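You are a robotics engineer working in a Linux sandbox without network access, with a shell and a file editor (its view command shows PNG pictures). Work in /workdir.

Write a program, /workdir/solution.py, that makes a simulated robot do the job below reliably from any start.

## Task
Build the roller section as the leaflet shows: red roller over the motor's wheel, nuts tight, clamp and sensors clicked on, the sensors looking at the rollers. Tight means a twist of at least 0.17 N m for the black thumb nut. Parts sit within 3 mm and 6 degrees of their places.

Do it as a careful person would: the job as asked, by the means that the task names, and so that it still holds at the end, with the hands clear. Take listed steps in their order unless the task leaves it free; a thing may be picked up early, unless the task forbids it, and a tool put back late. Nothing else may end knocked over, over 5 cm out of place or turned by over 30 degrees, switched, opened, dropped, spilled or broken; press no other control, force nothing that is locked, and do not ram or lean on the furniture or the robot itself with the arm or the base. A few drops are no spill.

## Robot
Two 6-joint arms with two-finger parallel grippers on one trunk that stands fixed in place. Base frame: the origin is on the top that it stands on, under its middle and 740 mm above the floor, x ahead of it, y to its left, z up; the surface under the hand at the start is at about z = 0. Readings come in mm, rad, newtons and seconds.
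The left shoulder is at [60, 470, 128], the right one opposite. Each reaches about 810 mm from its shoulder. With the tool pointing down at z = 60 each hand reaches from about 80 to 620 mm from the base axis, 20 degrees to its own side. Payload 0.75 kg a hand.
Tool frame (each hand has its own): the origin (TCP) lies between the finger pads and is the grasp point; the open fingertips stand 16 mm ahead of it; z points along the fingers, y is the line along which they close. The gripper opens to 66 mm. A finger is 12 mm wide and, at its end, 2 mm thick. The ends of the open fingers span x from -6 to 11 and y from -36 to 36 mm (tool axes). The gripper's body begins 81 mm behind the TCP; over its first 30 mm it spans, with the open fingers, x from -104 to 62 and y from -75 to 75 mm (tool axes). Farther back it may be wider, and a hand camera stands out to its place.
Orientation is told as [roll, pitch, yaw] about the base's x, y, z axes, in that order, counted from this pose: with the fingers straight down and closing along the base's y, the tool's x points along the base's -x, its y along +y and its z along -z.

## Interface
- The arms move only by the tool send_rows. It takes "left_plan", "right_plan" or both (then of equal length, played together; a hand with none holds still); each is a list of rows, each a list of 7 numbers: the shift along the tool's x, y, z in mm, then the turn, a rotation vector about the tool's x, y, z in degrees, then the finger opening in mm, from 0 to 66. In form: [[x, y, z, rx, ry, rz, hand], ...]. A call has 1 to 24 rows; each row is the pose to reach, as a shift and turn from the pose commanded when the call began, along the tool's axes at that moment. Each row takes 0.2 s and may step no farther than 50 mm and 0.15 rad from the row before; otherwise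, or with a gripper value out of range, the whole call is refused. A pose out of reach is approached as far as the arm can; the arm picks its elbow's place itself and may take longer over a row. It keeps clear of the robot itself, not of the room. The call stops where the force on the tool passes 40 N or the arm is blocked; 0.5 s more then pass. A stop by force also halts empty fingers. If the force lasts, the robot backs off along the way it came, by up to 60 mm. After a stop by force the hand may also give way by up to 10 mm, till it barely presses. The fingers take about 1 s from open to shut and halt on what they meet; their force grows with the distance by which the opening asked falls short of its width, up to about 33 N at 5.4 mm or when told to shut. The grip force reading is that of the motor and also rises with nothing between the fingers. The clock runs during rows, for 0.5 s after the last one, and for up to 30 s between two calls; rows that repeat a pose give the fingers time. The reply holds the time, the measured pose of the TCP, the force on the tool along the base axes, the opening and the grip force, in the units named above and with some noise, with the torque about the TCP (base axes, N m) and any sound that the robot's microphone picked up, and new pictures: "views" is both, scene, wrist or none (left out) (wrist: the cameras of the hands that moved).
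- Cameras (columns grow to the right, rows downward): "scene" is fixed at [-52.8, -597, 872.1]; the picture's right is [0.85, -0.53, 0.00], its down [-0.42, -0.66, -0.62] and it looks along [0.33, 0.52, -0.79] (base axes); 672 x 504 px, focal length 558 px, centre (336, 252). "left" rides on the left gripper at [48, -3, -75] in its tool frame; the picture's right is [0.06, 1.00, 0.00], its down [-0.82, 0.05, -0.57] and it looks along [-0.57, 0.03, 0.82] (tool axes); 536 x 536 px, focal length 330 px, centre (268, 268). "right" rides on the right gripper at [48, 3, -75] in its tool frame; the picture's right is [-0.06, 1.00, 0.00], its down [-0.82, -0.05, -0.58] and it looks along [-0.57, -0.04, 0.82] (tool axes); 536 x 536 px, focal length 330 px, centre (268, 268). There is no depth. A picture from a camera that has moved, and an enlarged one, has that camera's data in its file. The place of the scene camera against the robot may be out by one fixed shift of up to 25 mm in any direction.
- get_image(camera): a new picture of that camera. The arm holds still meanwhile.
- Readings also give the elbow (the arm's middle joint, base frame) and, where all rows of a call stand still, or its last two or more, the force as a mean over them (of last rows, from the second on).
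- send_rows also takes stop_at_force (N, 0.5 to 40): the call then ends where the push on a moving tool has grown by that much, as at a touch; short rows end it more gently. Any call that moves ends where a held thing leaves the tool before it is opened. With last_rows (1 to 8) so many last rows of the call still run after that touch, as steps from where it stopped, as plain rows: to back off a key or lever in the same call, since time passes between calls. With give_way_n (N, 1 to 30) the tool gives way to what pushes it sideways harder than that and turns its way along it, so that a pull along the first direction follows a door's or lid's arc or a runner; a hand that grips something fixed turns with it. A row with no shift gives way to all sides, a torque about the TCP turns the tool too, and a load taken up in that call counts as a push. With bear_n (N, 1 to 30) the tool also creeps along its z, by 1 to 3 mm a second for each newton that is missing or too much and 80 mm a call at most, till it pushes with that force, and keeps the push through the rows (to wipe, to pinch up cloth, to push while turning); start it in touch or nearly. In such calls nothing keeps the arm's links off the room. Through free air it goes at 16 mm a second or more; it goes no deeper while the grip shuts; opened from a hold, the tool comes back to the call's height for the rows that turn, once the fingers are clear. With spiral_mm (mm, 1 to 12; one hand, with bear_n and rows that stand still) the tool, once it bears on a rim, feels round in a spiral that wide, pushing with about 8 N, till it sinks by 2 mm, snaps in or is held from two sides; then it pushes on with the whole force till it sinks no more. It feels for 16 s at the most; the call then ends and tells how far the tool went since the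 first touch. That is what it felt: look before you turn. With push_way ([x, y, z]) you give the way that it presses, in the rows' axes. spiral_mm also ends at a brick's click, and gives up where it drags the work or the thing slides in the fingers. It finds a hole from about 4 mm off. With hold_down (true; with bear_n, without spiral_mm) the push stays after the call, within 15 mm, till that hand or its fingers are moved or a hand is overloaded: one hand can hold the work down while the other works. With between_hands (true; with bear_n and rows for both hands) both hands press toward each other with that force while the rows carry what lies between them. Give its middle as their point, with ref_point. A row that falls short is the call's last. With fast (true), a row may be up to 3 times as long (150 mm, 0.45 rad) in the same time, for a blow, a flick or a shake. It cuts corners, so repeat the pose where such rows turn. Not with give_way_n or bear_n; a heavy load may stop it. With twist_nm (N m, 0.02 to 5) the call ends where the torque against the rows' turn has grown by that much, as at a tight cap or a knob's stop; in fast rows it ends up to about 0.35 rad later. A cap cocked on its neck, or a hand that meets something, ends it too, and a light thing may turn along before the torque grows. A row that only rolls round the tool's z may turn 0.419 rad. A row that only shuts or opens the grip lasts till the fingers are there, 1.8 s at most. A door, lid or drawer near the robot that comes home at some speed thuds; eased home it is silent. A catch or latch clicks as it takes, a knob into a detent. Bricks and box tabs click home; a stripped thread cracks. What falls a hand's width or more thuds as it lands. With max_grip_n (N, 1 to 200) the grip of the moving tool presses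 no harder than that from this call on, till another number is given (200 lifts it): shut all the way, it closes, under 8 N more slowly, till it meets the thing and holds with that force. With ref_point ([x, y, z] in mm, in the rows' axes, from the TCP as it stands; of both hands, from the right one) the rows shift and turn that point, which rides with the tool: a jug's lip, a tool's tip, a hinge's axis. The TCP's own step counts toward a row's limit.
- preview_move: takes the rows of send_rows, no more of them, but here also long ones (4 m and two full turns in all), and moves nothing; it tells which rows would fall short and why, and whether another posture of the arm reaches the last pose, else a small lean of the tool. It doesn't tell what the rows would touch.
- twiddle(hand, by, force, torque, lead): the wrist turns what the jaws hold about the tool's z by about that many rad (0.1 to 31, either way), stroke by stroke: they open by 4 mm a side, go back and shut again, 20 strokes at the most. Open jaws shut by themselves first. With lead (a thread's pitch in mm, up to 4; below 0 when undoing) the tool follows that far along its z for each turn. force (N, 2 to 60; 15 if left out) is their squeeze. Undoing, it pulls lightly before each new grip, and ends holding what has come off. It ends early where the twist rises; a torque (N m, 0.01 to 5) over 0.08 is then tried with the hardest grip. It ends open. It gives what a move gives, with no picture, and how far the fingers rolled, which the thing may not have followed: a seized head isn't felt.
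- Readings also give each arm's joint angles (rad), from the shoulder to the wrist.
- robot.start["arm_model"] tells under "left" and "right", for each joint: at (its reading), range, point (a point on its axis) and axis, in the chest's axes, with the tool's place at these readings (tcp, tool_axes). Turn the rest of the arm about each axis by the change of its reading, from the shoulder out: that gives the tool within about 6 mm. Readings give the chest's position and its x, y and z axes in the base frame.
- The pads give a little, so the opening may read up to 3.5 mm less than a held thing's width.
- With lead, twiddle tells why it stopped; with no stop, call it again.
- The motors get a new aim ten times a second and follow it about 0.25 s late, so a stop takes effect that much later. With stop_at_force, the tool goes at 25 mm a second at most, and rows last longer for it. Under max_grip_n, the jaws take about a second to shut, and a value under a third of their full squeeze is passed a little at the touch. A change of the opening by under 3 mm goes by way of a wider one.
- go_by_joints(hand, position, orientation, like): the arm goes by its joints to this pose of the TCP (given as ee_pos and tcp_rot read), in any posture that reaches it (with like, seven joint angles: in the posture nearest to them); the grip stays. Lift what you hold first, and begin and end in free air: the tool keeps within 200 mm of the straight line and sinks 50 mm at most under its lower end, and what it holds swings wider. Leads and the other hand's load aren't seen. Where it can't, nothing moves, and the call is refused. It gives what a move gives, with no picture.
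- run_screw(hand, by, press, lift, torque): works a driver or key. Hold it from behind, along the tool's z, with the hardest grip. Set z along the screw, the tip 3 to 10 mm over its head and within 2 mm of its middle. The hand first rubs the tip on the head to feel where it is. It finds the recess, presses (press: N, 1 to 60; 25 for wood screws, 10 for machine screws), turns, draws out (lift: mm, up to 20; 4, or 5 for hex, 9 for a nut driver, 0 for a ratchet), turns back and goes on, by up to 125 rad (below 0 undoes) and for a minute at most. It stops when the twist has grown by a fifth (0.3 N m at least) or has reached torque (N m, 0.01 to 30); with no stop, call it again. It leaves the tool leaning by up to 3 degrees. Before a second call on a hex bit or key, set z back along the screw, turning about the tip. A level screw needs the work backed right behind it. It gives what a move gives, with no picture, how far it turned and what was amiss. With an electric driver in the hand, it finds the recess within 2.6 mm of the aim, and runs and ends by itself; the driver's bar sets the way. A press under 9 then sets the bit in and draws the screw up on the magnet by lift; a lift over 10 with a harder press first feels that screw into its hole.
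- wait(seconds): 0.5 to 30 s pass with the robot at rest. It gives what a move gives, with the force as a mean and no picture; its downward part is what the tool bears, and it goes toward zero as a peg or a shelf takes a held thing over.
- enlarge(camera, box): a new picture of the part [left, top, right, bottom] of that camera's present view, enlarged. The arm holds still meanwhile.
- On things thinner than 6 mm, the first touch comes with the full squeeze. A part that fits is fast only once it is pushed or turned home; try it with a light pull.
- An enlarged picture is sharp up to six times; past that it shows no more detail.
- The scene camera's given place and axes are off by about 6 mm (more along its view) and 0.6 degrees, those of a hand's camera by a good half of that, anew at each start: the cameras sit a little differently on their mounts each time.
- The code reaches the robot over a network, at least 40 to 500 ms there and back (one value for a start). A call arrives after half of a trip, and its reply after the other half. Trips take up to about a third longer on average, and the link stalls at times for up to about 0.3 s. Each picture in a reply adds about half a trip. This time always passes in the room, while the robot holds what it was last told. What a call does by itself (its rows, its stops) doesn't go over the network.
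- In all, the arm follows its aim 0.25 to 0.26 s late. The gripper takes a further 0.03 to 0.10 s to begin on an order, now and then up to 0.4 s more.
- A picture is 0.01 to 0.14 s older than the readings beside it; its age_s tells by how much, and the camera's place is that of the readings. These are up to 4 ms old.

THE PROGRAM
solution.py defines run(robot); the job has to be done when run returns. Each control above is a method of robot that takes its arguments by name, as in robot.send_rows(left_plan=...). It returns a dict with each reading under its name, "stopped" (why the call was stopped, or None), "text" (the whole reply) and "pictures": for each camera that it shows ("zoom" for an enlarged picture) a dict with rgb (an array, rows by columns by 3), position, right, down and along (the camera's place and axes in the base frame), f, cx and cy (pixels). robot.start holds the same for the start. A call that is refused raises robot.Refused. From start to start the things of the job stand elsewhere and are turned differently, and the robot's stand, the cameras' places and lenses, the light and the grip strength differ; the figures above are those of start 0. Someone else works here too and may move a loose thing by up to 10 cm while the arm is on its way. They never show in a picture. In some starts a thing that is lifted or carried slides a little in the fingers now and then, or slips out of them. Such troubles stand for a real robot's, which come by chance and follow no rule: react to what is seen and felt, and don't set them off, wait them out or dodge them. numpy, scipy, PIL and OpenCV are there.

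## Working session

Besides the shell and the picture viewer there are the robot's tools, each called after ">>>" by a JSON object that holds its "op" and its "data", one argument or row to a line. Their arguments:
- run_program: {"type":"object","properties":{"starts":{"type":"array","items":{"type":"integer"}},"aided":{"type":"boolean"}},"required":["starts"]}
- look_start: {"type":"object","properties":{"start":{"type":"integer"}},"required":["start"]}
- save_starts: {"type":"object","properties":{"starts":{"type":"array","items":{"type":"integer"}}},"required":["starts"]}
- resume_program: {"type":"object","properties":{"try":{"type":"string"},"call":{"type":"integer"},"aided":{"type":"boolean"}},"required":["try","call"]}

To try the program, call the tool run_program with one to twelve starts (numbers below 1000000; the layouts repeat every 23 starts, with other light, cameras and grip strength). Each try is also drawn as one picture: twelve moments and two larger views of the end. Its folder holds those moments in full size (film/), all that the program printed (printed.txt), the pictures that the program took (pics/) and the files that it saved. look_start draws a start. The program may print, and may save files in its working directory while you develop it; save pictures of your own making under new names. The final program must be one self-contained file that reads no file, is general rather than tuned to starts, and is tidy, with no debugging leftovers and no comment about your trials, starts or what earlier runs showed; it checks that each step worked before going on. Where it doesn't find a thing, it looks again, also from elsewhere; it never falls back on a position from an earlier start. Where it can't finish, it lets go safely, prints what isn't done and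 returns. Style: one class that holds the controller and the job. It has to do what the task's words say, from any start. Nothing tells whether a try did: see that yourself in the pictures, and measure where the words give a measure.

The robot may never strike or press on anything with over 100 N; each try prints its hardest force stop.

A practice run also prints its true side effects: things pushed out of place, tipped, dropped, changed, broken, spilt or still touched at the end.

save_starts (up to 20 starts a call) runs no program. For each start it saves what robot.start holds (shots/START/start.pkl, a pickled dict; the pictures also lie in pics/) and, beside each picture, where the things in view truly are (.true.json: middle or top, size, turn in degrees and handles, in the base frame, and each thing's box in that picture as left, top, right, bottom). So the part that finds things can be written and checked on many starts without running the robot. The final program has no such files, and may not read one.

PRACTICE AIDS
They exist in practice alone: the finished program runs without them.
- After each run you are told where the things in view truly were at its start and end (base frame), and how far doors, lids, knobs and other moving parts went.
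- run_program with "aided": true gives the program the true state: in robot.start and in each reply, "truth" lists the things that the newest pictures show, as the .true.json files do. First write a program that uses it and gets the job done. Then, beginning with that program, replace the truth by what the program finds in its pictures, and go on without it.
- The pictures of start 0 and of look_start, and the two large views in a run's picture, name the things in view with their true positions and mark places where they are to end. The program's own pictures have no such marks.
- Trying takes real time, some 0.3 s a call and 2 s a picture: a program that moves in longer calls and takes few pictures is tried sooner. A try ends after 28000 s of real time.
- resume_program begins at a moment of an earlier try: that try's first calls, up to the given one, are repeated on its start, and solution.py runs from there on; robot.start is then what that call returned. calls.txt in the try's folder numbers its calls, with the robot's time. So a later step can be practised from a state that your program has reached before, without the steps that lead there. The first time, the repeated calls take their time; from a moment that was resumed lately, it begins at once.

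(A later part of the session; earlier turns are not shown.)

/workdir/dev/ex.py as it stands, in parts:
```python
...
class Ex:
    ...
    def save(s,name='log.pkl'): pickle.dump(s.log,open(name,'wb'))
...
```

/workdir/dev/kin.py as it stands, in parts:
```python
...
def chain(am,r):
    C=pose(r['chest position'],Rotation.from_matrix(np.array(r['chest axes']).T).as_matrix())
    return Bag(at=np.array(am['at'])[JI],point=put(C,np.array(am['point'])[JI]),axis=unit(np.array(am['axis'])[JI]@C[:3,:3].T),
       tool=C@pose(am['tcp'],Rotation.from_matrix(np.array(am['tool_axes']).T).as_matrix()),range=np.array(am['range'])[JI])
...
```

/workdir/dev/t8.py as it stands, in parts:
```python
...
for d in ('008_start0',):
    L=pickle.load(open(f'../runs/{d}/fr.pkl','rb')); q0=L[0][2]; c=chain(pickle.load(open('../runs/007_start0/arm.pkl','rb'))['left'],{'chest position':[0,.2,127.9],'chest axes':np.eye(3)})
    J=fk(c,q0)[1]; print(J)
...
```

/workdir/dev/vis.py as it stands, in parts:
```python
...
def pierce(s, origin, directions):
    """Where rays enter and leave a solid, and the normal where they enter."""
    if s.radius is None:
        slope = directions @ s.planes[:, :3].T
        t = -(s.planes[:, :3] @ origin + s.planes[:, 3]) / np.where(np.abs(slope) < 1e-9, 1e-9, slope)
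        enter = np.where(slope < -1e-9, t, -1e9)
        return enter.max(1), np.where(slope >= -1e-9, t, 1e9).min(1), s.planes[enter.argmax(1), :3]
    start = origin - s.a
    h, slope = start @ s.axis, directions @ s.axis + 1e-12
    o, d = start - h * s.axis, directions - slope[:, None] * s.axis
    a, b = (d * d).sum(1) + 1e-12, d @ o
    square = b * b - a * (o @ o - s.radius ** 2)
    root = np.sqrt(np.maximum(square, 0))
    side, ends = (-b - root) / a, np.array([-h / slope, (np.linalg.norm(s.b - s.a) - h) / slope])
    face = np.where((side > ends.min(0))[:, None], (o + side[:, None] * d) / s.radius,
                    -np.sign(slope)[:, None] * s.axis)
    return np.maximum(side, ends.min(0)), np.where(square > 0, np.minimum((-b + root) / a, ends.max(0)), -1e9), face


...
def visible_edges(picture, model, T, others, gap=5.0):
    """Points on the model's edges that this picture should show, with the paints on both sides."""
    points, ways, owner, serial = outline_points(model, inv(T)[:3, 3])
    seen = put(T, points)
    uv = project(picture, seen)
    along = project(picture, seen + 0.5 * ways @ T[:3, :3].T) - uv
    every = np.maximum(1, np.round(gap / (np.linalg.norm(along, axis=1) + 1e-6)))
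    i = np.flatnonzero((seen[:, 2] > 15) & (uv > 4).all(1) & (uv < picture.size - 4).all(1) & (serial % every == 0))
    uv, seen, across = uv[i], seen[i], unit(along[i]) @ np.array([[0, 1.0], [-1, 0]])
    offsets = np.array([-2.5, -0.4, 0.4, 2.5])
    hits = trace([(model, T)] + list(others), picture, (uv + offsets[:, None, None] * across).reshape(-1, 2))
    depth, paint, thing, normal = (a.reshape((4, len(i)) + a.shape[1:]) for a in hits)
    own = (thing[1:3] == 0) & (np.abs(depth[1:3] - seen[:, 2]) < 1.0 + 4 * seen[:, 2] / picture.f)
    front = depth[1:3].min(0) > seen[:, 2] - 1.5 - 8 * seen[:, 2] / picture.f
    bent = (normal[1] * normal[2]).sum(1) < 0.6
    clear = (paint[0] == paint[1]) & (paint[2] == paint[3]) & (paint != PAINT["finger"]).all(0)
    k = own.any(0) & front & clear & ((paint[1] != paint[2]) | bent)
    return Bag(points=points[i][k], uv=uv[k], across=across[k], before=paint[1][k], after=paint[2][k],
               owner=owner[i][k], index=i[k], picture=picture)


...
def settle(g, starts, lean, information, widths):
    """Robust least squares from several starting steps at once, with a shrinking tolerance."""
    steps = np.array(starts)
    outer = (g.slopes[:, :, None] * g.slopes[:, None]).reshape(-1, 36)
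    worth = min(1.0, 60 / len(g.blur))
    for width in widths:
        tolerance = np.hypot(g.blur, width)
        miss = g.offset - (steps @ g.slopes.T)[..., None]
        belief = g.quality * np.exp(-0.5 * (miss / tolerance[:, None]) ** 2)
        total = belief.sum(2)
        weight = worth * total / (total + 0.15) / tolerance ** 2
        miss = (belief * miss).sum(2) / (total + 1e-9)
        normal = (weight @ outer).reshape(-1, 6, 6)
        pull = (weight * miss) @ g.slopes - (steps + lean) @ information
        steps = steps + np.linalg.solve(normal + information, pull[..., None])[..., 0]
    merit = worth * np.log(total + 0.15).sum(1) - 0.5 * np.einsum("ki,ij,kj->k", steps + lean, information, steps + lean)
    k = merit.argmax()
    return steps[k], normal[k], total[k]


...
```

View /tmp/a.png

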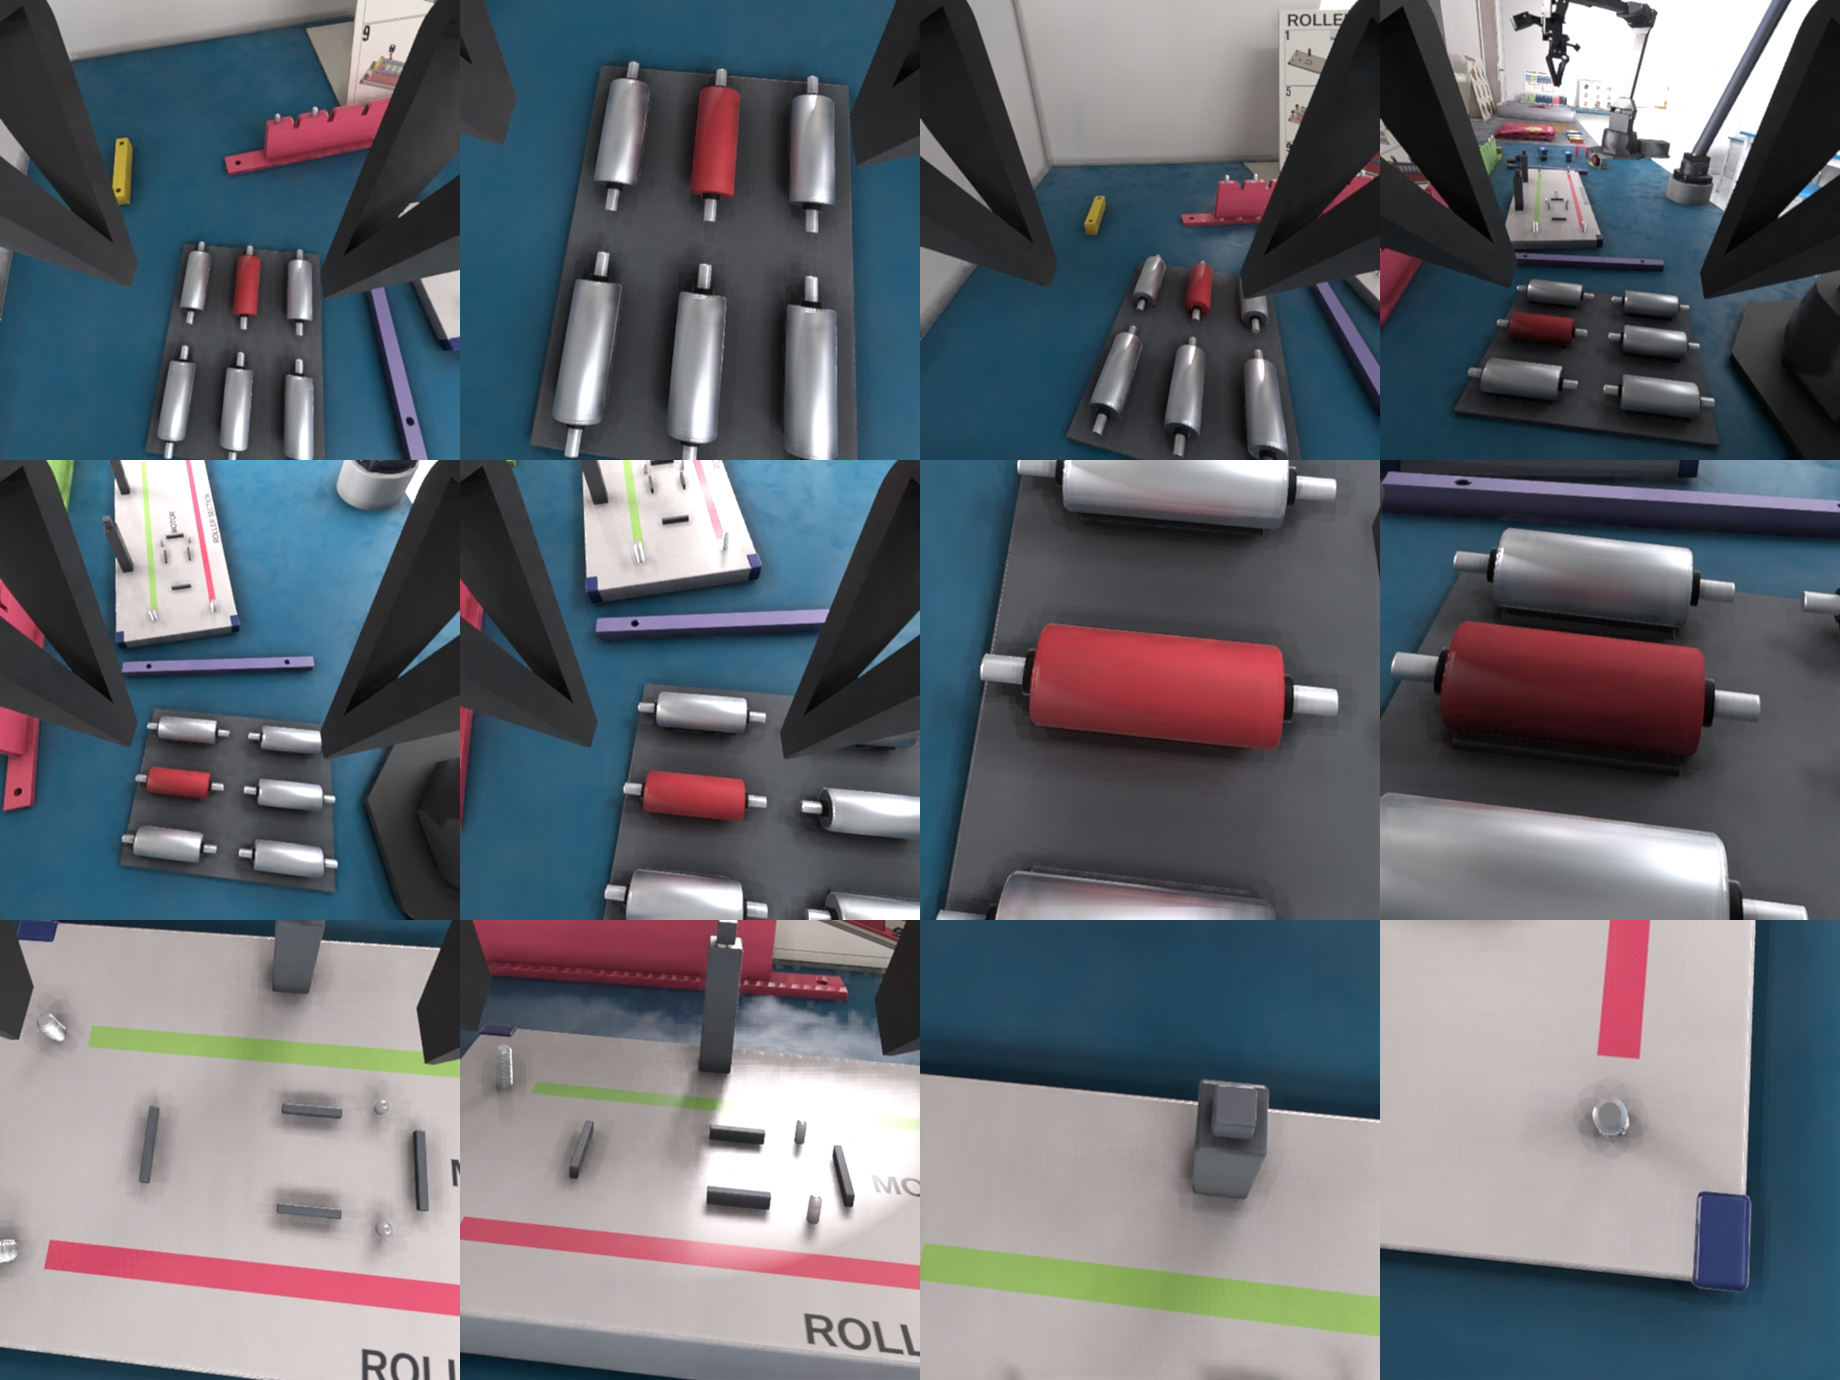

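```bash
mkdir -p /workdir/src; cd /workdir/src; cat > a_geometry.py <<'E'
"""Builds the roller section with two arms, guided by the hand cameras.

Every part is a small set of convex solids. Parts are found by colour and located by fitting their
edges. One Kalman filter ties the parts, the plate, the camera mounts and the arms' joint errors
together, and the arms are servoed through their joint friction to the poses that it gives.
Lengths are in mm.
"""
import functools
import itertools
from types import SimpleNamespace as Bag

import cv2
import numpy as np
from scipy.linalg import block_diag
from scipy.spatial import ConvexHull
from scipy.spatial.transform import Rotation

cv2.setNumThreads(1)

UP = np.array([0.0, 0.0, 1.0])
TOOL_DOWN = np.diag([-1.0, 1.0, -1.0])


# ---------------------------------------------------------------------------------------- poses
def pose(at=(0, 0, 0), turn=None):
    """A 4x4 pose from a position and a rotation matrix."""
    T = np.eye(4)
    T[:3, 3] = at
    if turn is not None:
        T[:3, :3] = turn
    return T


def rot(vector):
    return cv2.Rodrigues(np.array(vector, float))[0]


def turned(x=0.0, y=0.0, z=0.0):
    """A pure turn: degrees about x, then y, then z."""
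    return pose(turn=Rotation.from_euler("xyz", (x, y, z), degrees=True).as_matrix())


def flat(x, y, z=0.0, yaw=0.0):
    return pose((x, y, z), rot(UP * np.radians(yaw)))


def raised(T, height):
    return pose(UP * height) @ T


def inv(T):
    return pose(-T[:3, :3].T @ T[:3, 3], T[:3, :3].T)


def put(T, points):
    return np.asarray(points, float) @ T[:3, :3].T + T[:3, 3]


def step(vector):
    """A pose from a shift and a rotation vector."""
    return pose(vector[:3], rot(vector[3:]))


def six(T):
    return np.r_[T[:3, 3], Rotation.from_matrix(T[:3, :3]).as_rotvec()]


def between(A, B):
    """The shift and the rotation vector, in base axes, that lead from pose A to pose B."""
    return six(pose(B[:3, 3] - A[:3, 3], B[:3, :3] @ A[:3, :3].T))


def skew(v):
    return np.array([[0, -v[2], v[1]], [v[2], 0, -v[0]], [-v[1], v[0], 0]])


def adjoint(T):
    """Carries a small step in T's own axes over to the axes that T is given in."""
    R = T[:3, :3]
    return np.block([[R, skew(T[:3, 3]) @ R], [np.zeros((3, 3)), R]])


def spread(mm, degrees):
    """Covariance of a small step with these standard deviations."""
    return np.diag(np.r_[np.ones(3) * mm, np.radians(np.ones(3) * degrees)] ** 2)


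def level_spread(T, mm, degrees):
    """Covariance, in T's own axes, of a step whose standard deviations are told in base axes."""
    A = adjoint(pose(turn=T[:3, :3].T))
    return A @ spread(mm, degrees) @ A.T


def length(v):
    return np.linalg.norm(v, axis=-1)


def unit(v):
    return v / (length(v)[..., None] + 1e-12)


def yaw_of(T):
    return np.degrees(np.arctan2(T[1, 0], T[0, 0]))


def wrap(angle, period=360.0):
    return (angle + period / 2) % period - period / 2


# ----------------------------------------------------------------------------------------- arms
JOINTS = [0, 1, 3, 4, 5, 6]
SHOULDER, ELBOW, ROLL = 1, 2, 5


def read_chain(start, side):
    """An arm's joint axes in the base frame."""
    model = start["arm_model"][side]
    square = lambda axes: Rotation.from_matrix(np.array(axes, float).T).as_matrix()
    chest = pose(start["chest position"], square(start["chest axes"]))
    at, point, axis, limits = (np.array(model[key], float)[JOINTS] for key in ("at", "point", "axis", "range"))
    return Bag(at=at, point=put(chest, point), axis=unit(axis @ chest[:3, :3].T), limits=limits,
               tool=chest @ pose(model["tcp"], square(model["tool_axes"])))


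def forward(chain, q):
    """The tool's pose, its Jacobian, and a point on each joint's axis."""
    R, shift, axes, points = np.eye(3), np.zeros(3), np.empty((6, 3)), np.empty((6, 3))
    for j in range(6):
        axes[j], points[j] = R @ chain.axis[j], R @ chain.point[j] + shift
        R = R @ rot(chain.axis[j] * (q[j] - chain.at[j]))
        shift = points[j] - R @ chain.point[j]
    T = pose(shift, R) @ chain.tool
    return T, np.vstack([np.cross(axes, T[:3, 3] - points).T, axes.T]), points


def backward(chain, T, q):
    """Joint angles near q that give this pose, or None."""
    for _ in range(40):
        now, J, _ = forward(chain, q)
        miss = between(now, T)
        if length(miss[:3]) < 1e-3 and length(miss[3:]) < 1e-5:
            return q
        change = np.linalg.lstsq(J, miss, rcond=None)[0]
        q = q + change * min(1.0, 0.4 / np.abs(change).max())
        if q[ELBOW] < 0.2:
            return None
    return None


def weight_torques(chain, q, payload=0.0):
    """The rough torque (N m) that the arm's weight and a payload (kg) put on each joint."""
    T, J, p = forward(chain, q)
    masses = ((0.8, (p[1] + p[2]) / 2, 2), (0.8, (p[2] + p[4]) / 2, 3), (0.9, (p[4] + T[:3, 3]) / 2, 5),
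              (payload, T[:3, 3], 5))
    torques = np.zeros(6)
    for mass, at, borne_by in masses:
        torques[:borne_by] += (np.cross(at - p, -9.81e-3 * mass * UP) * J[3:].T).sum(1)[:borne_by]
    return torques


# --------------------------------------------------------------------------------------- solids
COLOURS = dict(mat=(35, 105, 140), plate=(215, 210, 210), pink=(215, 70, 100), green=(150, 195, 90),
               navy=(40, 45, 100), grey=(80, 80, 84), steel=(175, 175, 180), gear=(135, 135, 142),
               black=(36, 36, 38), red=(180, 45, 52), purple=(135, 120, 180), yellow=(215, 180, 55),
               blue=(60, 100, 180), white=(245, 245, 245), cap=(125, 108, 115), tray=(72, 72, 76),
               hole=(60, 60, 60), hidden=(38, 38, 38))
PAINT = {name: k for k, name in enumerate(COLOURS)}
OPPONENT = np.array([[0.33, 0.33, 0.33], [0.7, -0.7, 0.0], [0.4, 0.4, -0.8]])
TINT = np.log(np.array(list(COLOURS.values()), float) + 12) @ OPPONENT.T


def hull(paint, corners, edges=(), rounding=0.0):
    """A convex solid; its edges are pairs of corner numbers."""
    corners = np.array(corners, float)
    planes = np.unique(np.round(ConvexHull(corners).equations, 6), axis=0)
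    return Bag(paint=PAINT[paint], corners=corners, planes=planes, edges=list(edges), rounding=rounding, radius=None)


def prism(paint, outline, low, high, axis=2, rounding=0.0):
    """A convex outline drawn out from low to high along an axis."""
    n = len(outline)
    corners = [np.insert(np.array(p, float), axis, h) for h in (low, high) for p in outline]
    edges = [(a + k, a + (k + 1) % n) for a in (0, n) for k in range(n)] + [(k, k + n) for k in range(n)]
    return hull(paint, corners, edges, rounding)


def box(paint, x0, x1, y0, y1, z0, z1, rounding=0.0):
    return prism(paint, [(x0, y0), (x1, y0), (x1, y1), (x0, y1)], z0, z1, 2, rounding)


def rod(paint, a, b, radius, rounding=0.0):
    a, b = np.array(a, float), np.array(b, float)
    axis = unit(b - a)
    u = unit(np.cross(axis, (0.3, 0.5, 0.8)))
    v = np.cross(axis, u)
    angles = np.arange(12)[:, None] * np.pi / 6
    ring = 1.02 * radius * (np.cos(angles) * u + np.sin(angles) * v)
    return Bag(paint=PAINT[paint], corners=np.vstack([a + ring, b + ring]), a=a, b=b, axis=axis, u=u, v=v,
               radius=radius, rounding=rounding)


def moved(solid, T):
    """A copy of a solid at another pose."""
    copy = Bag(**vars(solid))
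    copy.corners = put(T, solid.corners)
    if solid.radius is None:
        copy.planes = solid.planes @ inv(T)
    else:
        copy.a, copy.b = put(T, [solid.a, solid.b])
        copy.axis, copy.u, copy.v = np.array([solid.axis, solid.u, solid.v]) @ T[:3, :3].T
    return copy


def edge_runs(s):
    """For each edge of a solid: its length, and a function from a fraction of it to point, way and two normals."""
    if s.radius is None:
        for i, j in s.edges:
            a, b = s.corners[i], s.corners[j]
            off = np.abs(s.planes @ np.r_[a, 1]) + np.abs(s.planes @ np.r_[b, 1])
            first, second = s.planes[np.argsort(off)[:2], :3]
            way, span = unit(b - a), length(b - a) - 1.0 - s.rounding
            yield span, lambda t: ((a + b) / 2 + (t - 0.5) * span * way, way, first, second)
    else:
        out = lambda t: np.cos(2 * np.pi * t) * s.u + np.sin(2 * np.pi * t) * s.v
        for end, normal in ((s.a, -s.axis), (s.b, s.axis)):
            yield 2 * np.pi * s.radius, lambda t: (end + s.radius * out(t), out(t + 0.25), out(t), normal)


def shape(solids, counts=None):
    """A rigid set of solids with points strewn along its edges."""
    rows, numbers = [np.zeros((0, 15))], []
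    for k, s in enumerate(solids):
        for span, run in edge_runs(s):
            n = max(0, int(span / 0.5)) if counts is None else counts[len(numbers)]
            numbers.append(n)
            serial = np.arange(n)[:, None]
            columns = run((serial + 0.5) / max(n, 1)) + (k, serial - n // 2, s.rounding)
            rows.append(np.hstack([column + np.zeros((n, 1)) for column in columns]))
    return Bag(solids=solids, rows=np.vstack(rows), counts=numbers, corners=np.vstack([s.corners for s in solids]))


def clearance(solids, points):
    """About how far the nearest of the points is from the solids."""
    least = np.inf
    for s in solids:
        if s.radius is None:
            off = (points @ s.planes[:, :3].T + s.planes[:, 3]).max(1)
        else:
            h = (points - s.a) @ s.axis
            off = np.max([length(points - s.a - h[:, None] * s.axis) - s.radius, -h, h - length(s.b - s.a)], 0)
        least = min(least, off.min())
    return least


E
cat > b_vision.py <<'E'
# ------------------------------------------------------------------------------------- pictures
def as_picture(raw):
    rgb = np.asarray(raw["rgb"])
    axes = Rotation.from_matrix(np.array([raw["right"], raw["down"], raw["along"]], float).T).as_matrix()
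    return Bag(f=float(raw["f"]), centre=np.array([raw["cx"], raw["cy"]], float), size=np.array(rgb.shape[1::-1]),
               soft=cv2.GaussianBlur(rgb.astype(np.float32), (0, 0), 0.7), told=pose(raw["position"], axes))


def project(picture, points):
    """Pixel places of points that are given in camera axes."""
    return picture.f * points[..., :2] / np.maximum(points[..., 2:], 1e-3) + picture.centre


def rays(picture, pixels):
    pixels = np.asarray(pixels, float)
    return np.concatenate([(pixels - picture.centre) / picture.f, np.ones(pixels.shape[:-1] + (1,))], -1)


def pierce(s, origin, directions):
    """Where rays enter and leave a solid, and the normal where they enter."""
    if s.radius is None:
        slope = directions @ s.planes[:, :3].T
        t = -(s.planes[:, :3] @ origin + s.planes[:, 3]) / np.where(np.abs(slope) < 1e-9, 1e-9, slope)
        enter = np.where(slope < -1e-9, t, -1e9)
        return enter.max(1), np.where(slope >= -1e-9, t, 1e9).min(1), s.planes[enter.argmax(1), :3]
    start = origin - s.a
    h, slope = start @ s.axis, directions @ s.axis + 1e-12
    o, d = start - h * s.axis, directions - slope[:, None] * s.axis
    a, b = (d * d).sum(1) + 1e-12, d @ o
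    square = b * b - a * (o @ o - s.radius ** 2)
    root = np.sqrt(np.maximum(square, 0))
    side, ends = (-b - root) / a, np.array([-h / slope, (length(s.b - s.a) - h) / slope])
    face = np.where((side > ends.min(0))[:, None], (o + side[:, None] * d) / s.radius,
                    -np.sign(slope)[:, None] * s.axis)
    return np.maximum(side, ends.min(0)), np.where(square > 0, np.minimum((-b + root) / a, ends.max(0)), -1e9), face


def trace(scene, picture, pixels):
    """What each pixel's ray meets first: depth, paint, number of the solid, and surface normal."""
    directions = rays(picture, pixels)
    n = len(directions)
    depth, paint, solid, normal = np.full(n, 1e6), np.zeros(n, int), np.full(n, -1), np.zeros((n, 3))
    number = -1
    for model, T in scene:
        origin, local = inv(T)[:3, 3], directions @ T[:3, :3]
        for s in model.solids:
            number += 1
            seen = put(T, s.corners)
            if seen[:, 2].max() < 1:
                continue
            i = np.arange(n)
            if seen[:, 2].min() > 1:
                uv = project(picture, seen)
                (u0, v0), (u1, v1), (u, v) = uv.min(0) - 2, uv.max(0) + 2, pixels.T
                i = np.flatnonzero((u > u0) & (u < u1) & (v > v0) & (v < v1))
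            if len(i):
                near, far, face = pierce(s, origin, local[i])
                hit = (near < far) & (near > 0) & (near < depth[i])
                i = i[hit]
                depth[i], paint[i], solid[i], normal[i] = near[hit], s.paint, number, face[hit] @ T[:3, :3].T
    return depth, paint, solid, normal


def outline_rows(model, eye):
    """The edge points of a model, and those on the sides of its rods as seen from the eye."""
    rows = [model.rows]
    for k, s in enumerate(model.solids):
        if s.radius is None:
            continue
        off = eye - s.a - ((eye - s.a) @ s.axis) * s.axis
        n = int(round(length(s.b - s.a))) * 2 - 1
        if length(off) < 1.2 * s.radius or n < 2:
            continue
        cos, serial = s.radius / length(off), np.arange(n)[:, None]
        for side in (-1, 1):
            out = cos * unit(off) + side * np.sqrt(1 - cos * cos) * np.cross(s.axis, unit(off))
            points = s.a + s.radius * out + (serial + 1) / (n + 1) * (s.b - s.a)
            rows.append(np.hstack([c + np.zeros((n, 1)) for c in (points, s.axis, out, out, k, serial - n // 2, 0)]))
    return np.vstack(rows)


def rounded(rows, eye):
    """Where edge points appear, given that the edges are rounded off."""
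    points, ways, a, b = (rows[:, k:k + 3] for k in (0, 3, 6, 9))
    view = points - eye
    out = unit(np.cross(ways, view))
    out *= np.sign((out * (a + b)).sum(1))[:, None]
    crease = ((a * view).sum(1) * (b * view).sum(1) > 0)[:, None]
    return points + rows[:, 14:] * (np.where(crease, unit(a + b), out) - (a + b) / (1.001 + (a * b).sum(1))[:, None])


def visible_edges(picture, model, T, others, gap=5.0):
    """Points on the model's edges that this picture should show, with the paints on both sides."""
    eye = inv(T)[:3, 3]
    rows = outline_rows(model, eye)
    seen = put(T, rows[:, :3])
    uv = project(picture, seen)
    along = project(picture, seen + 0.5 * rows[:, 3:6] @ T[:3, :3].T) - uv
    every = np.maximum(1, np.round(gap / (length(along) + 1e-6)))
    facing = np.minimum(*(((rows[:, :3] - eye) * rows[:, k:k + 3]).sum(1) for k in (6, 9))) < 0.5
    inside = (seen[:, 2] > 15) & (uv > 4).all(1) & (uv < picture.size - 4).all(1)
    i = np.flatnonzero(inside & facing & (rows[:, 13] % every == 0))
    far, across = seen[i, 2], unit(along[i]) @ np.array([[0, 1.0], [-1, 0]])
    probes = uv[i] + np.array([-2.5, -0.4, 0.4, 2.5])[:, None, None] * across
    hits = trace([(model, T)] + list(others), picture, probes.reshape(-1, 2))
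    depth, paint, solid, normal = (a.reshape((4, len(i)) + a.shape[1:]) for a in hits)
    own = (solid[1:3] == rows[i, 12]).any(0)
    front = depth[1:3].min(0) > far - 1.5 - 8 * far / picture.f
    bent = (normal[1] * normal[2]).sum(1) < 0.6
    clear = (paint[0] == paint[1]) & (paint[2] == paint[3]) & (paint != PAINT["hidden"]).all(0)
    k = own & front & clear & ((paint[1] != paint[2]) | bent)
    points = rounded(rows[i[k]], eye)
    return Bag(picture=picture, points=points, uv=project(picture, put(T, points)), across=across[k],
               before=paint[1][k], after=paint[2][k], owner=rows[i[k], 12].astype(int), index=i[k])


def find_edges(e, reach):
    """Along each point's normal: where the best edges of the expected colours lie, and how good they are."""
    offsets = np.arange(-reach - 3, reach + 4, dtype=np.float32)
    along = e.across @ np.array([[0, 1.0], [-1, 0]])
    grid = (e.uv - 0.5)[:, None] + offsets[:, None] * e.across[:, None]
    line = sum(cv2.remap(e.picture.soft, (grid + t * along[:, None]).astype(np.float32), None, cv2.INTER_LINEAR,
                         borderMode=cv2.BORDER_REPLICATE) for t in (-1.5, 0, 1.5)) / 3
    slope = length((line[:, 2:] - line[:, :-2]) @ OPPONENT.T)
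    left, middle, right = slope[:, 1:-3], slope[:, 2:-2], slope[:, 3:-1]
    peak = (middle >= left) & (middle > right)
    place = offsets[3:-3] + np.where(peak, 0.5 * (left - right) / np.minimum(left - 2 * middle + right, -1e-6), 0)
    tint, weights = np.log(line + 12) @ OPPONENT.T, np.array([0.6, 1, 1])
    change = tint[:, 5:-1] + tint[:, 6:] - tint[:, 1:-5] - tint[:, :-6]
    expected = (TINT[e.after] - TINT[e.before]) * weights
    agree = (unit(change * weights) * unit(expected)[:, None]).sum(2)
    sure = np.clip(length(expected) / 0.3, 0, 1)[:, None]
    match = sure * (0.05 + 0.95 * np.clip(agree, 0, 1) ** 2) + (1 - sure) * 0.5 * unit(change)[..., 0] ** 2
    strength = (middle / (line[:, 3:-3].mean(2) + 40)) ** 2
    standing = 0.4 + 0.6 * middle / (middle.max(1, keepdims=True) + 1e-6)
    quality = peak * match * standing * strength / (strength + 0.06 ** 2)
    best = np.argsort(-quality, axis=1)[:, :5]
    e.offset, e.quality, e.sure = np.take_along_axis(place, best, 1), np.take_along_axis(quality, best, 1), sure[:, 0]


def gather(pictures, model, T, others, cov, most):
    """Edge candidates from pictures of one viewpoint, searched as far as the covariance asks for."""
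    found = []
    for picture in pictures:
        e = visible_edges(picture, model, T, others)
        if len(e.uv) < 3:
            continue
        seen = put(T, e.points)
        pull = np.c_[e.across, -(e.across * seen[:, :2]).sum(1) / seen[:, 2]] * picture.f / seen[:, 2:] @ T[:3, :3]
        e.slopes = np.c_[pull, np.cross(e.points, pull)]
        e.blur = np.hypot(0.5, 0.1 * picture.f / seen[:, 2])
        doubt = np.sqrt(((e.slopes @ cov) * e.slopes).sum(1))
        find_edges(e, int(np.clip(2.5 * np.percentile(doubt, 80) + 3, 4, most * max(1, picture.f / 500))))
        found.append(e)
    if not found:
        return None
    names = ("slopes", "offset", "quality", "blur", "sure", "owner")
    return Bag(parts=found, **{name: np.concatenate([getattr(e, name) for e in found]) for name in names})


def settle(g, steps, lean, information, widths):
    """Robust least squares from several starting steps at once, with a shrinking tolerance."""
    outer = (g.slopes[:, :, None] * g.slopes[:, None]).reshape(-1, 36)
    worth = min(1.0, 60 / len(g.blur))
    for width in widths:
        tolerance = np.hypot(g.blur, width)
        miss = g.offset - (steps @ g.slopes.T)[..., None]
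        belief = g.quality * np.exp(-0.5 * (miss / tolerance[:, None]) ** 2)
        total = belief.sum(2)
        weight = worth * total / (total + 0.15) / tolerance ** 2
        miss = (belief * miss).sum(2) / (total + 1e-9)
        normal = (weight @ outer).reshape(-1, 6, 6)
        pull = (weight * miss) @ g.slopes - (steps + lean) @ information
        steps = steps + np.linalg.solve(normal + information, pull[..., None])[..., 0]
    merit = worth * np.log(total + 0.15).sum(1) - 0.5 * (((steps + lean) @ information) * (steps + lean)).sum(1)
    k = merit.argmax()
    return steps[k], normal[k], total[k]


def fit(pictures, model, guess, cov, others=(), search=None):
    """The pose of a model in camera axes, from its edges and a guess with this covariance.

    Its support is the share of the expected edges that were found; search narrows where they are sought.
    """
    T, information = guess, np.linalg.inv(cov)
    doubt = cov if search is None else np.linalg.inv(information + np.linalg.inv(search))
    draws = np.random.default_rng(0).standard_normal((40, 6))
    result = Bag(T=guess, cov=cov, support=0.0, count=0, edges=None)
    for most, tries, rounds in ((40, 40, 9), (14, 8, 6), (6, 0, 2)):
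        g = gather(pictures, model, T, others, doubt, most)
        if g is None:
            break
        wide = np.sqrt(np.median(((g.slopes @ doubt) * g.slopes).sum(1)))
        starts = np.vstack([np.zeros(6), draws[:tries] @ np.linalg.cholesky(doubt).T])
        widths = np.r_[np.geomspace(np.clip(0.6 * wide, 0.6, 10), 0.5, rounds), 0, 0, 0]
        move, normal, g.total = settle(g, starts, six(inv(guess) @ T), information, widths)
        T, after = T @ step(move), np.linalg.inv(normal + information)
        doubt = doubt * 0.06 + after
        support = (g.sure * np.clip(g.total / 0.25, 0, 1)).sum() / (g.sure.sum() + 3)
        result = Bag(T=T, cov=after, support=support, count=int(g.sure.sum()), edges=g)
    return result


E
cd /workdir/dev; cat > mods2.py <<'E'
import sys; sys.path.insert(0,'/workdir/src')
exec(open('/workdir/src/a_geometry.py').read()); exec(open('/workdir/src/b_vision.py').read())
P0=dict(
 plate=dict(L=185,y0=-60,y1=80,t=13,sx=160,sy=35,sr=2.8,sh=17,sl=148,sw=4,px=76,py=64,pw=7,ph=58,gw=4,gh=10,cx=14.4,cy=8,co=0.9,ct=0.6,
            r0=-120.2,r1=-31.8,rw=1.5,rl=12,rh=5,rm=0,s0=-77,s1=-57,sa=-15.2,sb=15.2,kx=-44.2,ka=-18.1,kb=18.1,kr=1.9,kh=7.5,ro=0.8,ro2=0.5,ro3=0.8),
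 frame=dict(L=174,w=12,t=5.5,hx=160,hr=3.6,wl=126,ww=4,sb=49.3,top=60.3,sw=3.5,ch=2,pitch=38,p1=76,p2=116,pr=2.5,ph=69,ro=.7,ro2=1.),
 rail=dict(L=105,w=6,h=12,hx=76,hr=3,ro=.7),
 stop=dict(L=43,w=7,h=18,hx=35,hr=3.2,ro=.7),
 clamp=dict(L=22,w=8,h=35.5,t=4.5,inner=14,ro=.7),
 nut=dict(r=12.7,z0=4.5,h=15,br=7,hr=3.3,ro=.3),
 roller=dict(r=11,L=27,cr=5,cl=30,ar=3,al=40,ro=1.),
 motor=dict(x0=-42,x1=42,w=13.1,t=4.5,g0=-39.7,g1=3.5,gw=11.3,gh=32.7,cz=17,cr=12,c1=35.7,c2=40.7,wx=-19,wz=22.5,wr=16.8,w0=14.4,w1=21.5,hr=9,ro=.7,ro2=1.),
 sensor=dict(w=12,d=9,h=28,lx=4.5,lz=19,lr=2.5,ll=14,ta=8,tb=6,tc=-6,ro=.8),
 finger=dict(ax=4.9,ay=0.3,az=16,bx=-4.9,by=0.2,bz=16,t=1.8,nx=20,ny=25.3,fx=-26.6,fy=5.8,w=66),
)
def plate(p):
    p=Bag(**p); S=[box('plate',-p.L,p.L,p.y0,p.y1,-p.t,0,p.ro)]
    for s,c in ((-1,'pink'),(1,'green')):
        S.append(box(c,-p.sl,p.sl,s*p.sy-p.sw,s*p.sy+p.sw,-0.5,0.03))
        for e in (-1,1):
            S.append(rod('steel',(e*p.sx,s*p.sy,0),(e*p.sx,s*p.sy,p.sh),p.sr))
            ye=p.y0 if s<0 else p.y1
            S.append(box('navy',e*(p.L-p.cx),e*(p.L+p.co),ye-s*p.cy,ye+s*p.co,-p.t,p.ct,p.ro))
        S.append(box('grey',s*p.px-p.pw,s*p.px+p.pw,p.py-p.pw,p.py+p.pw,0,p.ph,p.ro3))
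        S.append(box('grey',s*p.px-p.gw,s*p.px+p.gw,p.py-p.gw,p.py+p.gw,p.ph,p.ph+p.gh,p.ro3))
    for x in (p.r0,p.r1): S.append(box('grey',x-p.rw,x+p.rw,p.rm-p.rl,p.rm+p.rl,0,p.rh,p.ro2))
    for y in (p.sa,p.sb): S.append(box('grey',p.s0,p.s1,y-p.rw,y+p.rw,0,p.rh,p.ro2))
    for y in (p.ka,p.kb): S.append(rod('steel',(p.kx,y,0),(p.kx,y,p.kh),p.kr))
    return S
def frame(p,c='green'):
    p=Bag(**p); S=[box(c,-p.L,p.L,-p.w,p.w,0,p.t,p.ro),box(c,-p.wl,p.wl,-p.ww,p.ww,p.t,p.sb,p.ro)]
    xs=[-p.wl-p.sw]+[(k-2.5)*p.pitch for k in range(6)]+[p.wl+p.sw]
    for a,b in zip(xs[:-1],xs[1:]):
        a+=p.sw;b-=p.sw
        S.append(prism(c,[(a,p.sb),(b,p.sb),(b,p.top-p.ch),(b-p.ch,p.top),(a+p.ch,p.top),(a,p.top-p.ch)],-p.ww,p.ww,1,p.ro))
    for s in (-1,1):
        S.append(rod('hole',(s*p.hx,0,p.t-0.1),(s*p.hx,0,p.t+0.02),p.hr))
        for x in (p.p1,p.p2): S.append(rod('steel',(s*x,0,p.top),(s*x,0,p.ph),p.pr,p.ro2))
    return S
def rail(p):
    p=Bag(**p); return [box('purple',-p.L,p.L,-p.w,p.w,0,p.h,p.ro)]+[rod('hole',(s*p.hx,0,p.h-.1),(s*p.hx,0,p.h+.02),p.hr) for s in (-1,1)]
def stop(p):
    p=Bag(**p); return [box('yellow',-p.w,p.w,-p.L,p.L,0,p.h,p.ro)]+[rod('hole',(0,s*p.hx,p.h-.1),(0,s*p.hx,p.h+.02),p.hr) for s in (-1,1)]
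def clamp(p):
    p=Bag(**p); return [box('pink',-p.w,p.w,-p.L,p.L,p.h-p.t,p.h,p.ro)]+[box('pink',-p.w,p.w,s*p.inner,s*p.L,0,p.h-p.t,p.ro) for s in (-1,1)]
def nut(p):
    p=Bag(**p); a=np.radians(np.arange(12)*30)
    return [prism('black',np.c_[np.cos(a),np.sin(a)]*p.r,p.z0,p.h,2,p.ro),rod('black',(0,0,0),(0,0,p.z0),p.br)]
def roller(p,c='red'):
    p=Bag(**p); return [rod(c,(0,-p.L,0),(0,p.L,0),p.r,p.ro),rod('black',(0,-p.cl,0),(0,p.cl,0),p.cr),rod('steel',(0,-p.al,0),(0,p.al,0),p.ar)]
def motor(p):
    p=Bag(**p); return [box('green',p.x0,p.x1,-p.w,p.w,0,p.t,p.ro),box('gear',p.g0,p.g1,-p.gw,p.gw,p.t,p.gh,p.ro),rod('steel',(p.g1,0,p.cz),(p.c1,0,p.cz),p.cr),rod('cap',(p.c1,0,p.cz),(p.c2,0,p.cz),p.cr,p.ro2),
        rod('black',(p.wx,p.w0,p.wz),(p.wx,p.w1,p.wz),p.wr,p.ro2),rod('pink',(p.wx,p.w1-.1,p.wz),(p.wx,p.w1+.1,p.wz),p.hr)]
def sensor(p):
    p=Bag(**p); return [box('blue',-p.w,p.w,-p.d,p.d,0,p.h,p.ro),prism('white',[(-p.ta,p.tb),(0,p.tc),(p.ta,p.tb)],p.h-.1,p.h+.03),
        rod('black',(-p.lx,-p.d,p.lz),(-p.lx,-p.ll,p.lz),p.lr,1.5),rod('steel',(p.lx,-p.d,p.lz),(p.lx,-p.ll,p.lz),p.lr,1.5)]
def finger(p,paint='black',w=None):
    p=Bag(**p); w=p.w if w is None else w; S=[]
    for s in (-1,1):
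        P=[(p.ax,p.ay,p.az),(p.bx,p.by,p.bz),(p.ax,p.t,p.az),(p.bx,p.t,p.bz),(p.nx,p.ny,-50),(p.fx,p.fy,-50),(18.8,5.6,-50),(p.fx,p.ny,-50)]
        S.append(hull(paint,np.array(P)*(1,s,1)+(0,s*w/2,0),[(0,1),(2,4),(1,5)]))
        y=sorted((s*(w/2+5.5),s*(w/2+32)))
        S.append(prism('hidden',[(-30,-49),(16,-41),(23.5,-46),(26,-53),(20,-85),(-38,-85)],y[0],y[1],1)); S[-1].edges=[]
    return S
MAKE=dict(plate=plate,frame=frame,rail=rail,stop=stop,clamp=clamp,nut=nut,roller=roller,motor=motor,sensor=sensor,finger=finger)
import pickle
from PIL import Image, ImageDraw
def load(d): return pickle.load(open(f'/workdir/runs/{d}/log.pkl','rb'))
def overlay(pic,items,others=(),scale=1,rot=True,text=None):
    im=Image.fromarray(np.clip(pic.soft,0,255).astype(np.uint8)).resize(tuple(int(x) for x in pic.size*scale),Image.BICUBIC); d=ImageDraw.Draw(im)
    for k,(m,T) in enumerate(items):
        e=visible_edges(pic,m,T,list(others)+[it for j,it in enumerate(items) if j!=k],gap=4)
        for u,v in e.uv*scale: d.rectangle([u-.5,v-.5,u+.5,v+.5],fill=[(255,255,0),(0,255,255),(255,128,0)][k%3])
    if rot: im=im.rotate(180)
    if text: ImageDraw.Draw(im).text((3,3),text,fill=(255,255,255))
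    return im
def mont(ims,cols,out='/tmp/a.png',size=None):
    if size: ims=[i.resize((size,int(size*i.height/i.width)),Image.LANCZOS) for i in ims]
    w=max(i.width for i in ims);h=max(i.height for i in ims)
    M=Image.new('RGB',(cols*w,h*((len(ims)+cols-1)//cols)))
    for k,im in enumerate(ims): M.paste(im,((k%cols)*w,(k//cols)*h))
    M.save(out)
def readT(r,h): return pose(r[h+'_ee_pos'],Rotation.from_euler('xyz',r[h+'_tcp_rot']).as_matrix()@TOOL_DOWN)
def bundle(make,P,views,free,sig=1.5,iters=5,cov0=spread(1.0,0.4),focal=False,verbose=True):
    """views: list of Bag(pics,T,others[,cov,T0,make]). refines P (dict) and v.T"""
    P=dict(P); P00=dict(P); fs=0.
    for it in range(iters):
        n=len(free)+1; H=np.zeros((n,n)); b=np.zeros(n); res=[]; cache={}
        for v in views:
            mk=getattr(v,'make',make)
            if mk not in cache:
                m=shape(mk(P)); mp={}
                for k in free:
                    Q=dict(P); Q[k]+=0.01; mp[k]=shape(mk(Q),m.counts)
                cache[mk]=m,mp
            m,mp=cache[mk]
            oth=getattr(v,'others',())
            r=fit(v.pics,m,v.T,cov0,oth); v.T=r.T; v.sup=r.support
            g=gather(v.pics,m,v.T,oth,spread(0.8 if it<2 else .3,0.1),20)
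            if g is None: continue
            Jp=[]; eye=inv(v.T)[:3,3]; n0=len(outline_rows(m,eye)); R={k:outline_rows(mp[k],eye) for k in free}
            for e in g.parts:
                J=np.zeros((len(e.uv),n))
                for j,k in enumerate(free):
                    if len(R[k])!=n0: continue
                    J[:,j]=np.clip(((rounded(R[k][e.index],eye)-e.points)/0.01*e.slopes[:,:3]).sum(1),-60,60)
                J[:,-1]=((e.uv-e.picture.centre)*e.across).sum(1)*0.01
                Jp.append(J)
            Jp=np.vstack(Jp)
            tol=g.blur*np.geomspace(6,1.5,iters)[it]
            bel=g.quality*np.exp(-.5*(g.offset/tol[:,None])**2); tot=bel.sum(1)
            k=bel.argmax(1); miss=g.offset[np.arange(len(k)),k]
            w=tot/(tot+.15)/g.blur**2*0.2
            A=np.c_[Jp,g.slopes]; N=A.T@(A*w[:,None]); y=A.T@(w*miss)
            pi=np.linalg.inv(getattr(v,'cov',spread(5,3))); N[n:,n:]+=pi
            if hasattr(v,'T0'): y[n:]-=pi@six(inv(v.T0)@v.T)
            K=N[:n,n:]@np.linalg.inv(N[n:,n:])
            H+=N[:n,:n]-K@N[n:,:n]; b+=y[:n]-K@y[n:]
            res.append(np.sqrt((w*miss**2).sum()/w.sum()))
        pri=np.r_[np.full(n-1,1/sig**2),1e-2 if focal else 1e8]
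        C=np.linalg.inv(H+np.diag(pri)); d=C@(b-pri*np.r_[[P[k]-P00[k] for k in free],0])
        for j,k in enumerate(free): P[k]+=d[j]
        if focal:
            fs+=d[-1]
            for v in views:
                for p in v.pics: p.f*=1+0.01*d[-1]
        if verbose and it==iters-1: print(it,'rms',np.round(np.mean(res),2),'support',np.round([v.sup for v in views],2)[:24],'focal%',round(fs,2))
    print(' '.join(f'{k}={P[k]:.2f}±{np.sqrt(C[j,j]):.2f}' for j,k in enumerate(free)))
    return P
def groups(L):
    G=[]
    for e in L:
        if e['tag'].endswith('_z') or e['tag'].endswith('_t'): G[-1].pics.append(as_picture(e['pic']))
        else: p=as_picture(e['pic']); G.append(Bag(tag=e['tag'],hand=e['hand'],read=e['read'],C=p.told,pics=[p]))
    return G
def allviews(): return groups(load('005_start0'))+groups(load('006_start0'))
np.set_printoptions(suppress=True,linewidth=200,precision=2)
E
cat > t12.py <<'E'
from mods2 import *
import time
V=[]; ims=[]
m=shape(finger(P0['finger']))
for s in range(23):
    S=pickle.load(open(f'/workdir/shots/{s}/start.pkl','rb'))
    for h in ('left','right'):
        p=as_picture(S['pictures'][h]); M=inv(readT(S,h))@p.told
        t=time.time()
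        A=adjoint(M); cov=A@spread((3,3,5),0.35)@A.T
        r=fit([p],m,inv(M),cov)
        d=six(inv(M)@inv(r.T))
        print(s,h[0],round(r.support,2),r.count,d[:3],np.degrees(d[3:]),round(time.time()-t,2),end=' | ' if h=='left' else '\n')
        if r.support>.7: V.append(Bag(pics=[p],T=r.T,T0=inv(M),cov=cov))
        if r.support<.7 or s==0: ims.append(overlay(p,[(m,r.T)],text=f'{s}{h}'))
mont(ims[:8],4,size=480)
P=bundle(finger,P0['finger'],V,['ax','ay','bx','by','bz','t','nx','ny','fx','fy'],sig=.5,cov0=spread(.5,.2))
E
OMP_NUM_THREADS=1 python t12.py
```

```text
0 l 0.84 177 [-1.75  3.76  1.31] [-0.5   0.01 -0.15] 0.07 | 0 r 0.78 182 [4.7  1.27 0.22] [-0.1   0.16 -0.37] 0.07
1 l 0.55 183 [4.33 1.49 3.42] [-0.38  0.35 -0.41] 0.06 | 1 r 0.81 177 [-1.85  5.53 -0.08] [-0.21 -0.23 -0.3 ] 0.06
2 l 0.85 184 [0.03 1.16 2.98] [-0.13  0.14 -0.3 ] 0.06 | 2 r 0.8 177 [2.44 6.66 1.29] [-0.59 -0.09 -0.01] 0.06
3 l 0.68 196 [-3.91  4.45  8.89] [-0.15  0.15 -0.04] 0.06 | 3 r 0.71 196 [ 0.27 -2.45  6.73] [-0.25 -0.28  0.2 ] 0.07
4 l 0.82 177 [-2.79  2.93  0.17] [ 0.02 -0.26 -0.05] 0.06 | 4 r 0.83 175 [2.85 4.43 0.41] [0.1  0.03 0.02] 0.06
5 l 0.71 178 [-1.69  2.3   1.13] [-0.02  0.26 -0.32] 0.05 | 5 r 0.78 177 [ 4.84 -0.44 -5.09] [ 0.04 -0.09  0.09] 0.05
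6 l 0.86 174 [-0.2   1.58 -6.7 ] [0.12 0.29 0.01] 0.06 | 6 r 0.83 178 [-0.08  4.92 -2.38] [-0.29 -0.15 -0.15] 0.06
7 l 0.76 180 [0.65 2.11 1.91] [-0.45  0.15 -0.07] 0.05 | 7 r 0.81 179 [1.76 2.75 1.27] [-0.23  0.03  0.08] 0.05
8 l 0.84 181 [0.89 2.1  0.98] [-0.24  0.25 -0.19] 0.04 | 8 r 0.77 176 [-2.14  1.09 -6.54] [0.18 0.05 0.09] 0.05
9 l 0.83 177 [0.83 3.83 0.47] [-0.36 -0.07  0.06] 0.05 | 9 r 0.78 180 [-1.85 -0.85 -5.49] [ 0.11 -0.11 -0.22] 0.05
10 l 0.86 182 [-3.17  4.89  4.62] [-0.59 -0.   -0.05] 0.05 | 10 r 0.81 177 [-1.43  3.68  0.52] [-0.3  -0.01  0.23] 0.05
11 l 0.75 178 [-0.13  1.78 -0.42] [-0.42 -0.1  -0.29] 0.05 | 11 r 0.8 176 [-3.86  3.73 -0.7 ] [-0.27 -0.2   0.14] 0.06
12 l 0.77 171 [-2.47  4.85 -7.18] [-0.37  0.    0.4 ] 0.06 | 12 r 0.82 187 [-0.41  1.41  3.68] [-0.09 -0.13  0.26] 0.04
13 l 0.85 194 [-1.42  1.77  6.39] [-0.29  0.2   0.16] 0.04 | 13 r 0.9 182 [2.09 1.19 0.77] [-0.23 -0.11  0.25] 0.04
14 l 0.85 192 [-2.2   2.41  6.51] [ 0.01  0.17 -0.23] 0.06 | 14 r 0.81 177 [4.44 7.67 1.25] [-0.08  0.38  0.11] 0.06
15 l 0.69 177 [ 1.53  2.16 -4.55] [-0.14  0.   -0.03] 0.06 | 15 r 0.79 176 [-2.9   4.69  0.01] [-0.19 -0.25  0.19] 0.05
16 l 0.81 181 [1.26 4.15 2.74] [-0.07  0.37  0.  ] 0.06 | 16 r 0.81 178 [ 1.23 -0.02 -8.35] [ 0.15 -0.22  0.15] 0.06
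17 l 0.8 184 [-2.89 -2.24  0.49] [-0.19  0.12 -0.31] 0.05 | 17 r 0.75 192 [ 0.06 -0.1   4.88] [-0.39 -0.45  0.11] 0.05
18 l 0.86 198 [-1.52  1.93  7.61] [-0.13  0.09  0.06] 0.06 | 18 r 0.77 188 [-0.52 -1.46  3.32] [-0.27 -0.28  0.18] 0.06
19 l 0.64 181 [-3.86  2.49  2.26] [-0.04 -0.17  0.2 ] 0.05 | 19 r 0.83 196 [ 3.32 -0.23  7.27] [-0.03  0.28  0.4 ] 0.05
20 l 0.79 199 [ 1.26  2.14 10.84] [-0.34  0.32 -0.1 ] 0.05 | 20 r 0.82 193 [ 1.98 -0.02  4.72] [ 0.01 -0.34 -0.08] 0.04
21 l 0.8 196 [0.47 1.26 7.67] [-0.32  0.06 -0.15] 0.07 | 21 r 0.67 181 [-0.83 -0.64 -4.38] [-0.06 -0.22  0.15] 0.06
22 l 0.7 184 [-2.1   1.85  3.44] [-0.35 -0.22  0.26] 0.06 | 22 r 0.76 176 [ 3.04  3.98 -3.4 ] [-0.16 -0.04  0.26] 0.06
4 rms 0.17 support [0.84 0.79 0.8  0.84 0.81 0.71 0.82 0.83 0.71 0.79 0.86 0.82 0.75 0.8  0.85 0.78 0.83 0.78 0.85 0.79 0.75 0.8  0.77 0.82] focal% 0.0
ax=5.55±0.27 ay=0.10±0.21 bx=-4.41±0.30 by=0.09±0.22 bz=16.07±0.40 t=2.11±0.44 nx=20.33±0.27 ny=25.86±0.46 fx=-26.11±0.39 fy=5.63±0.24
```

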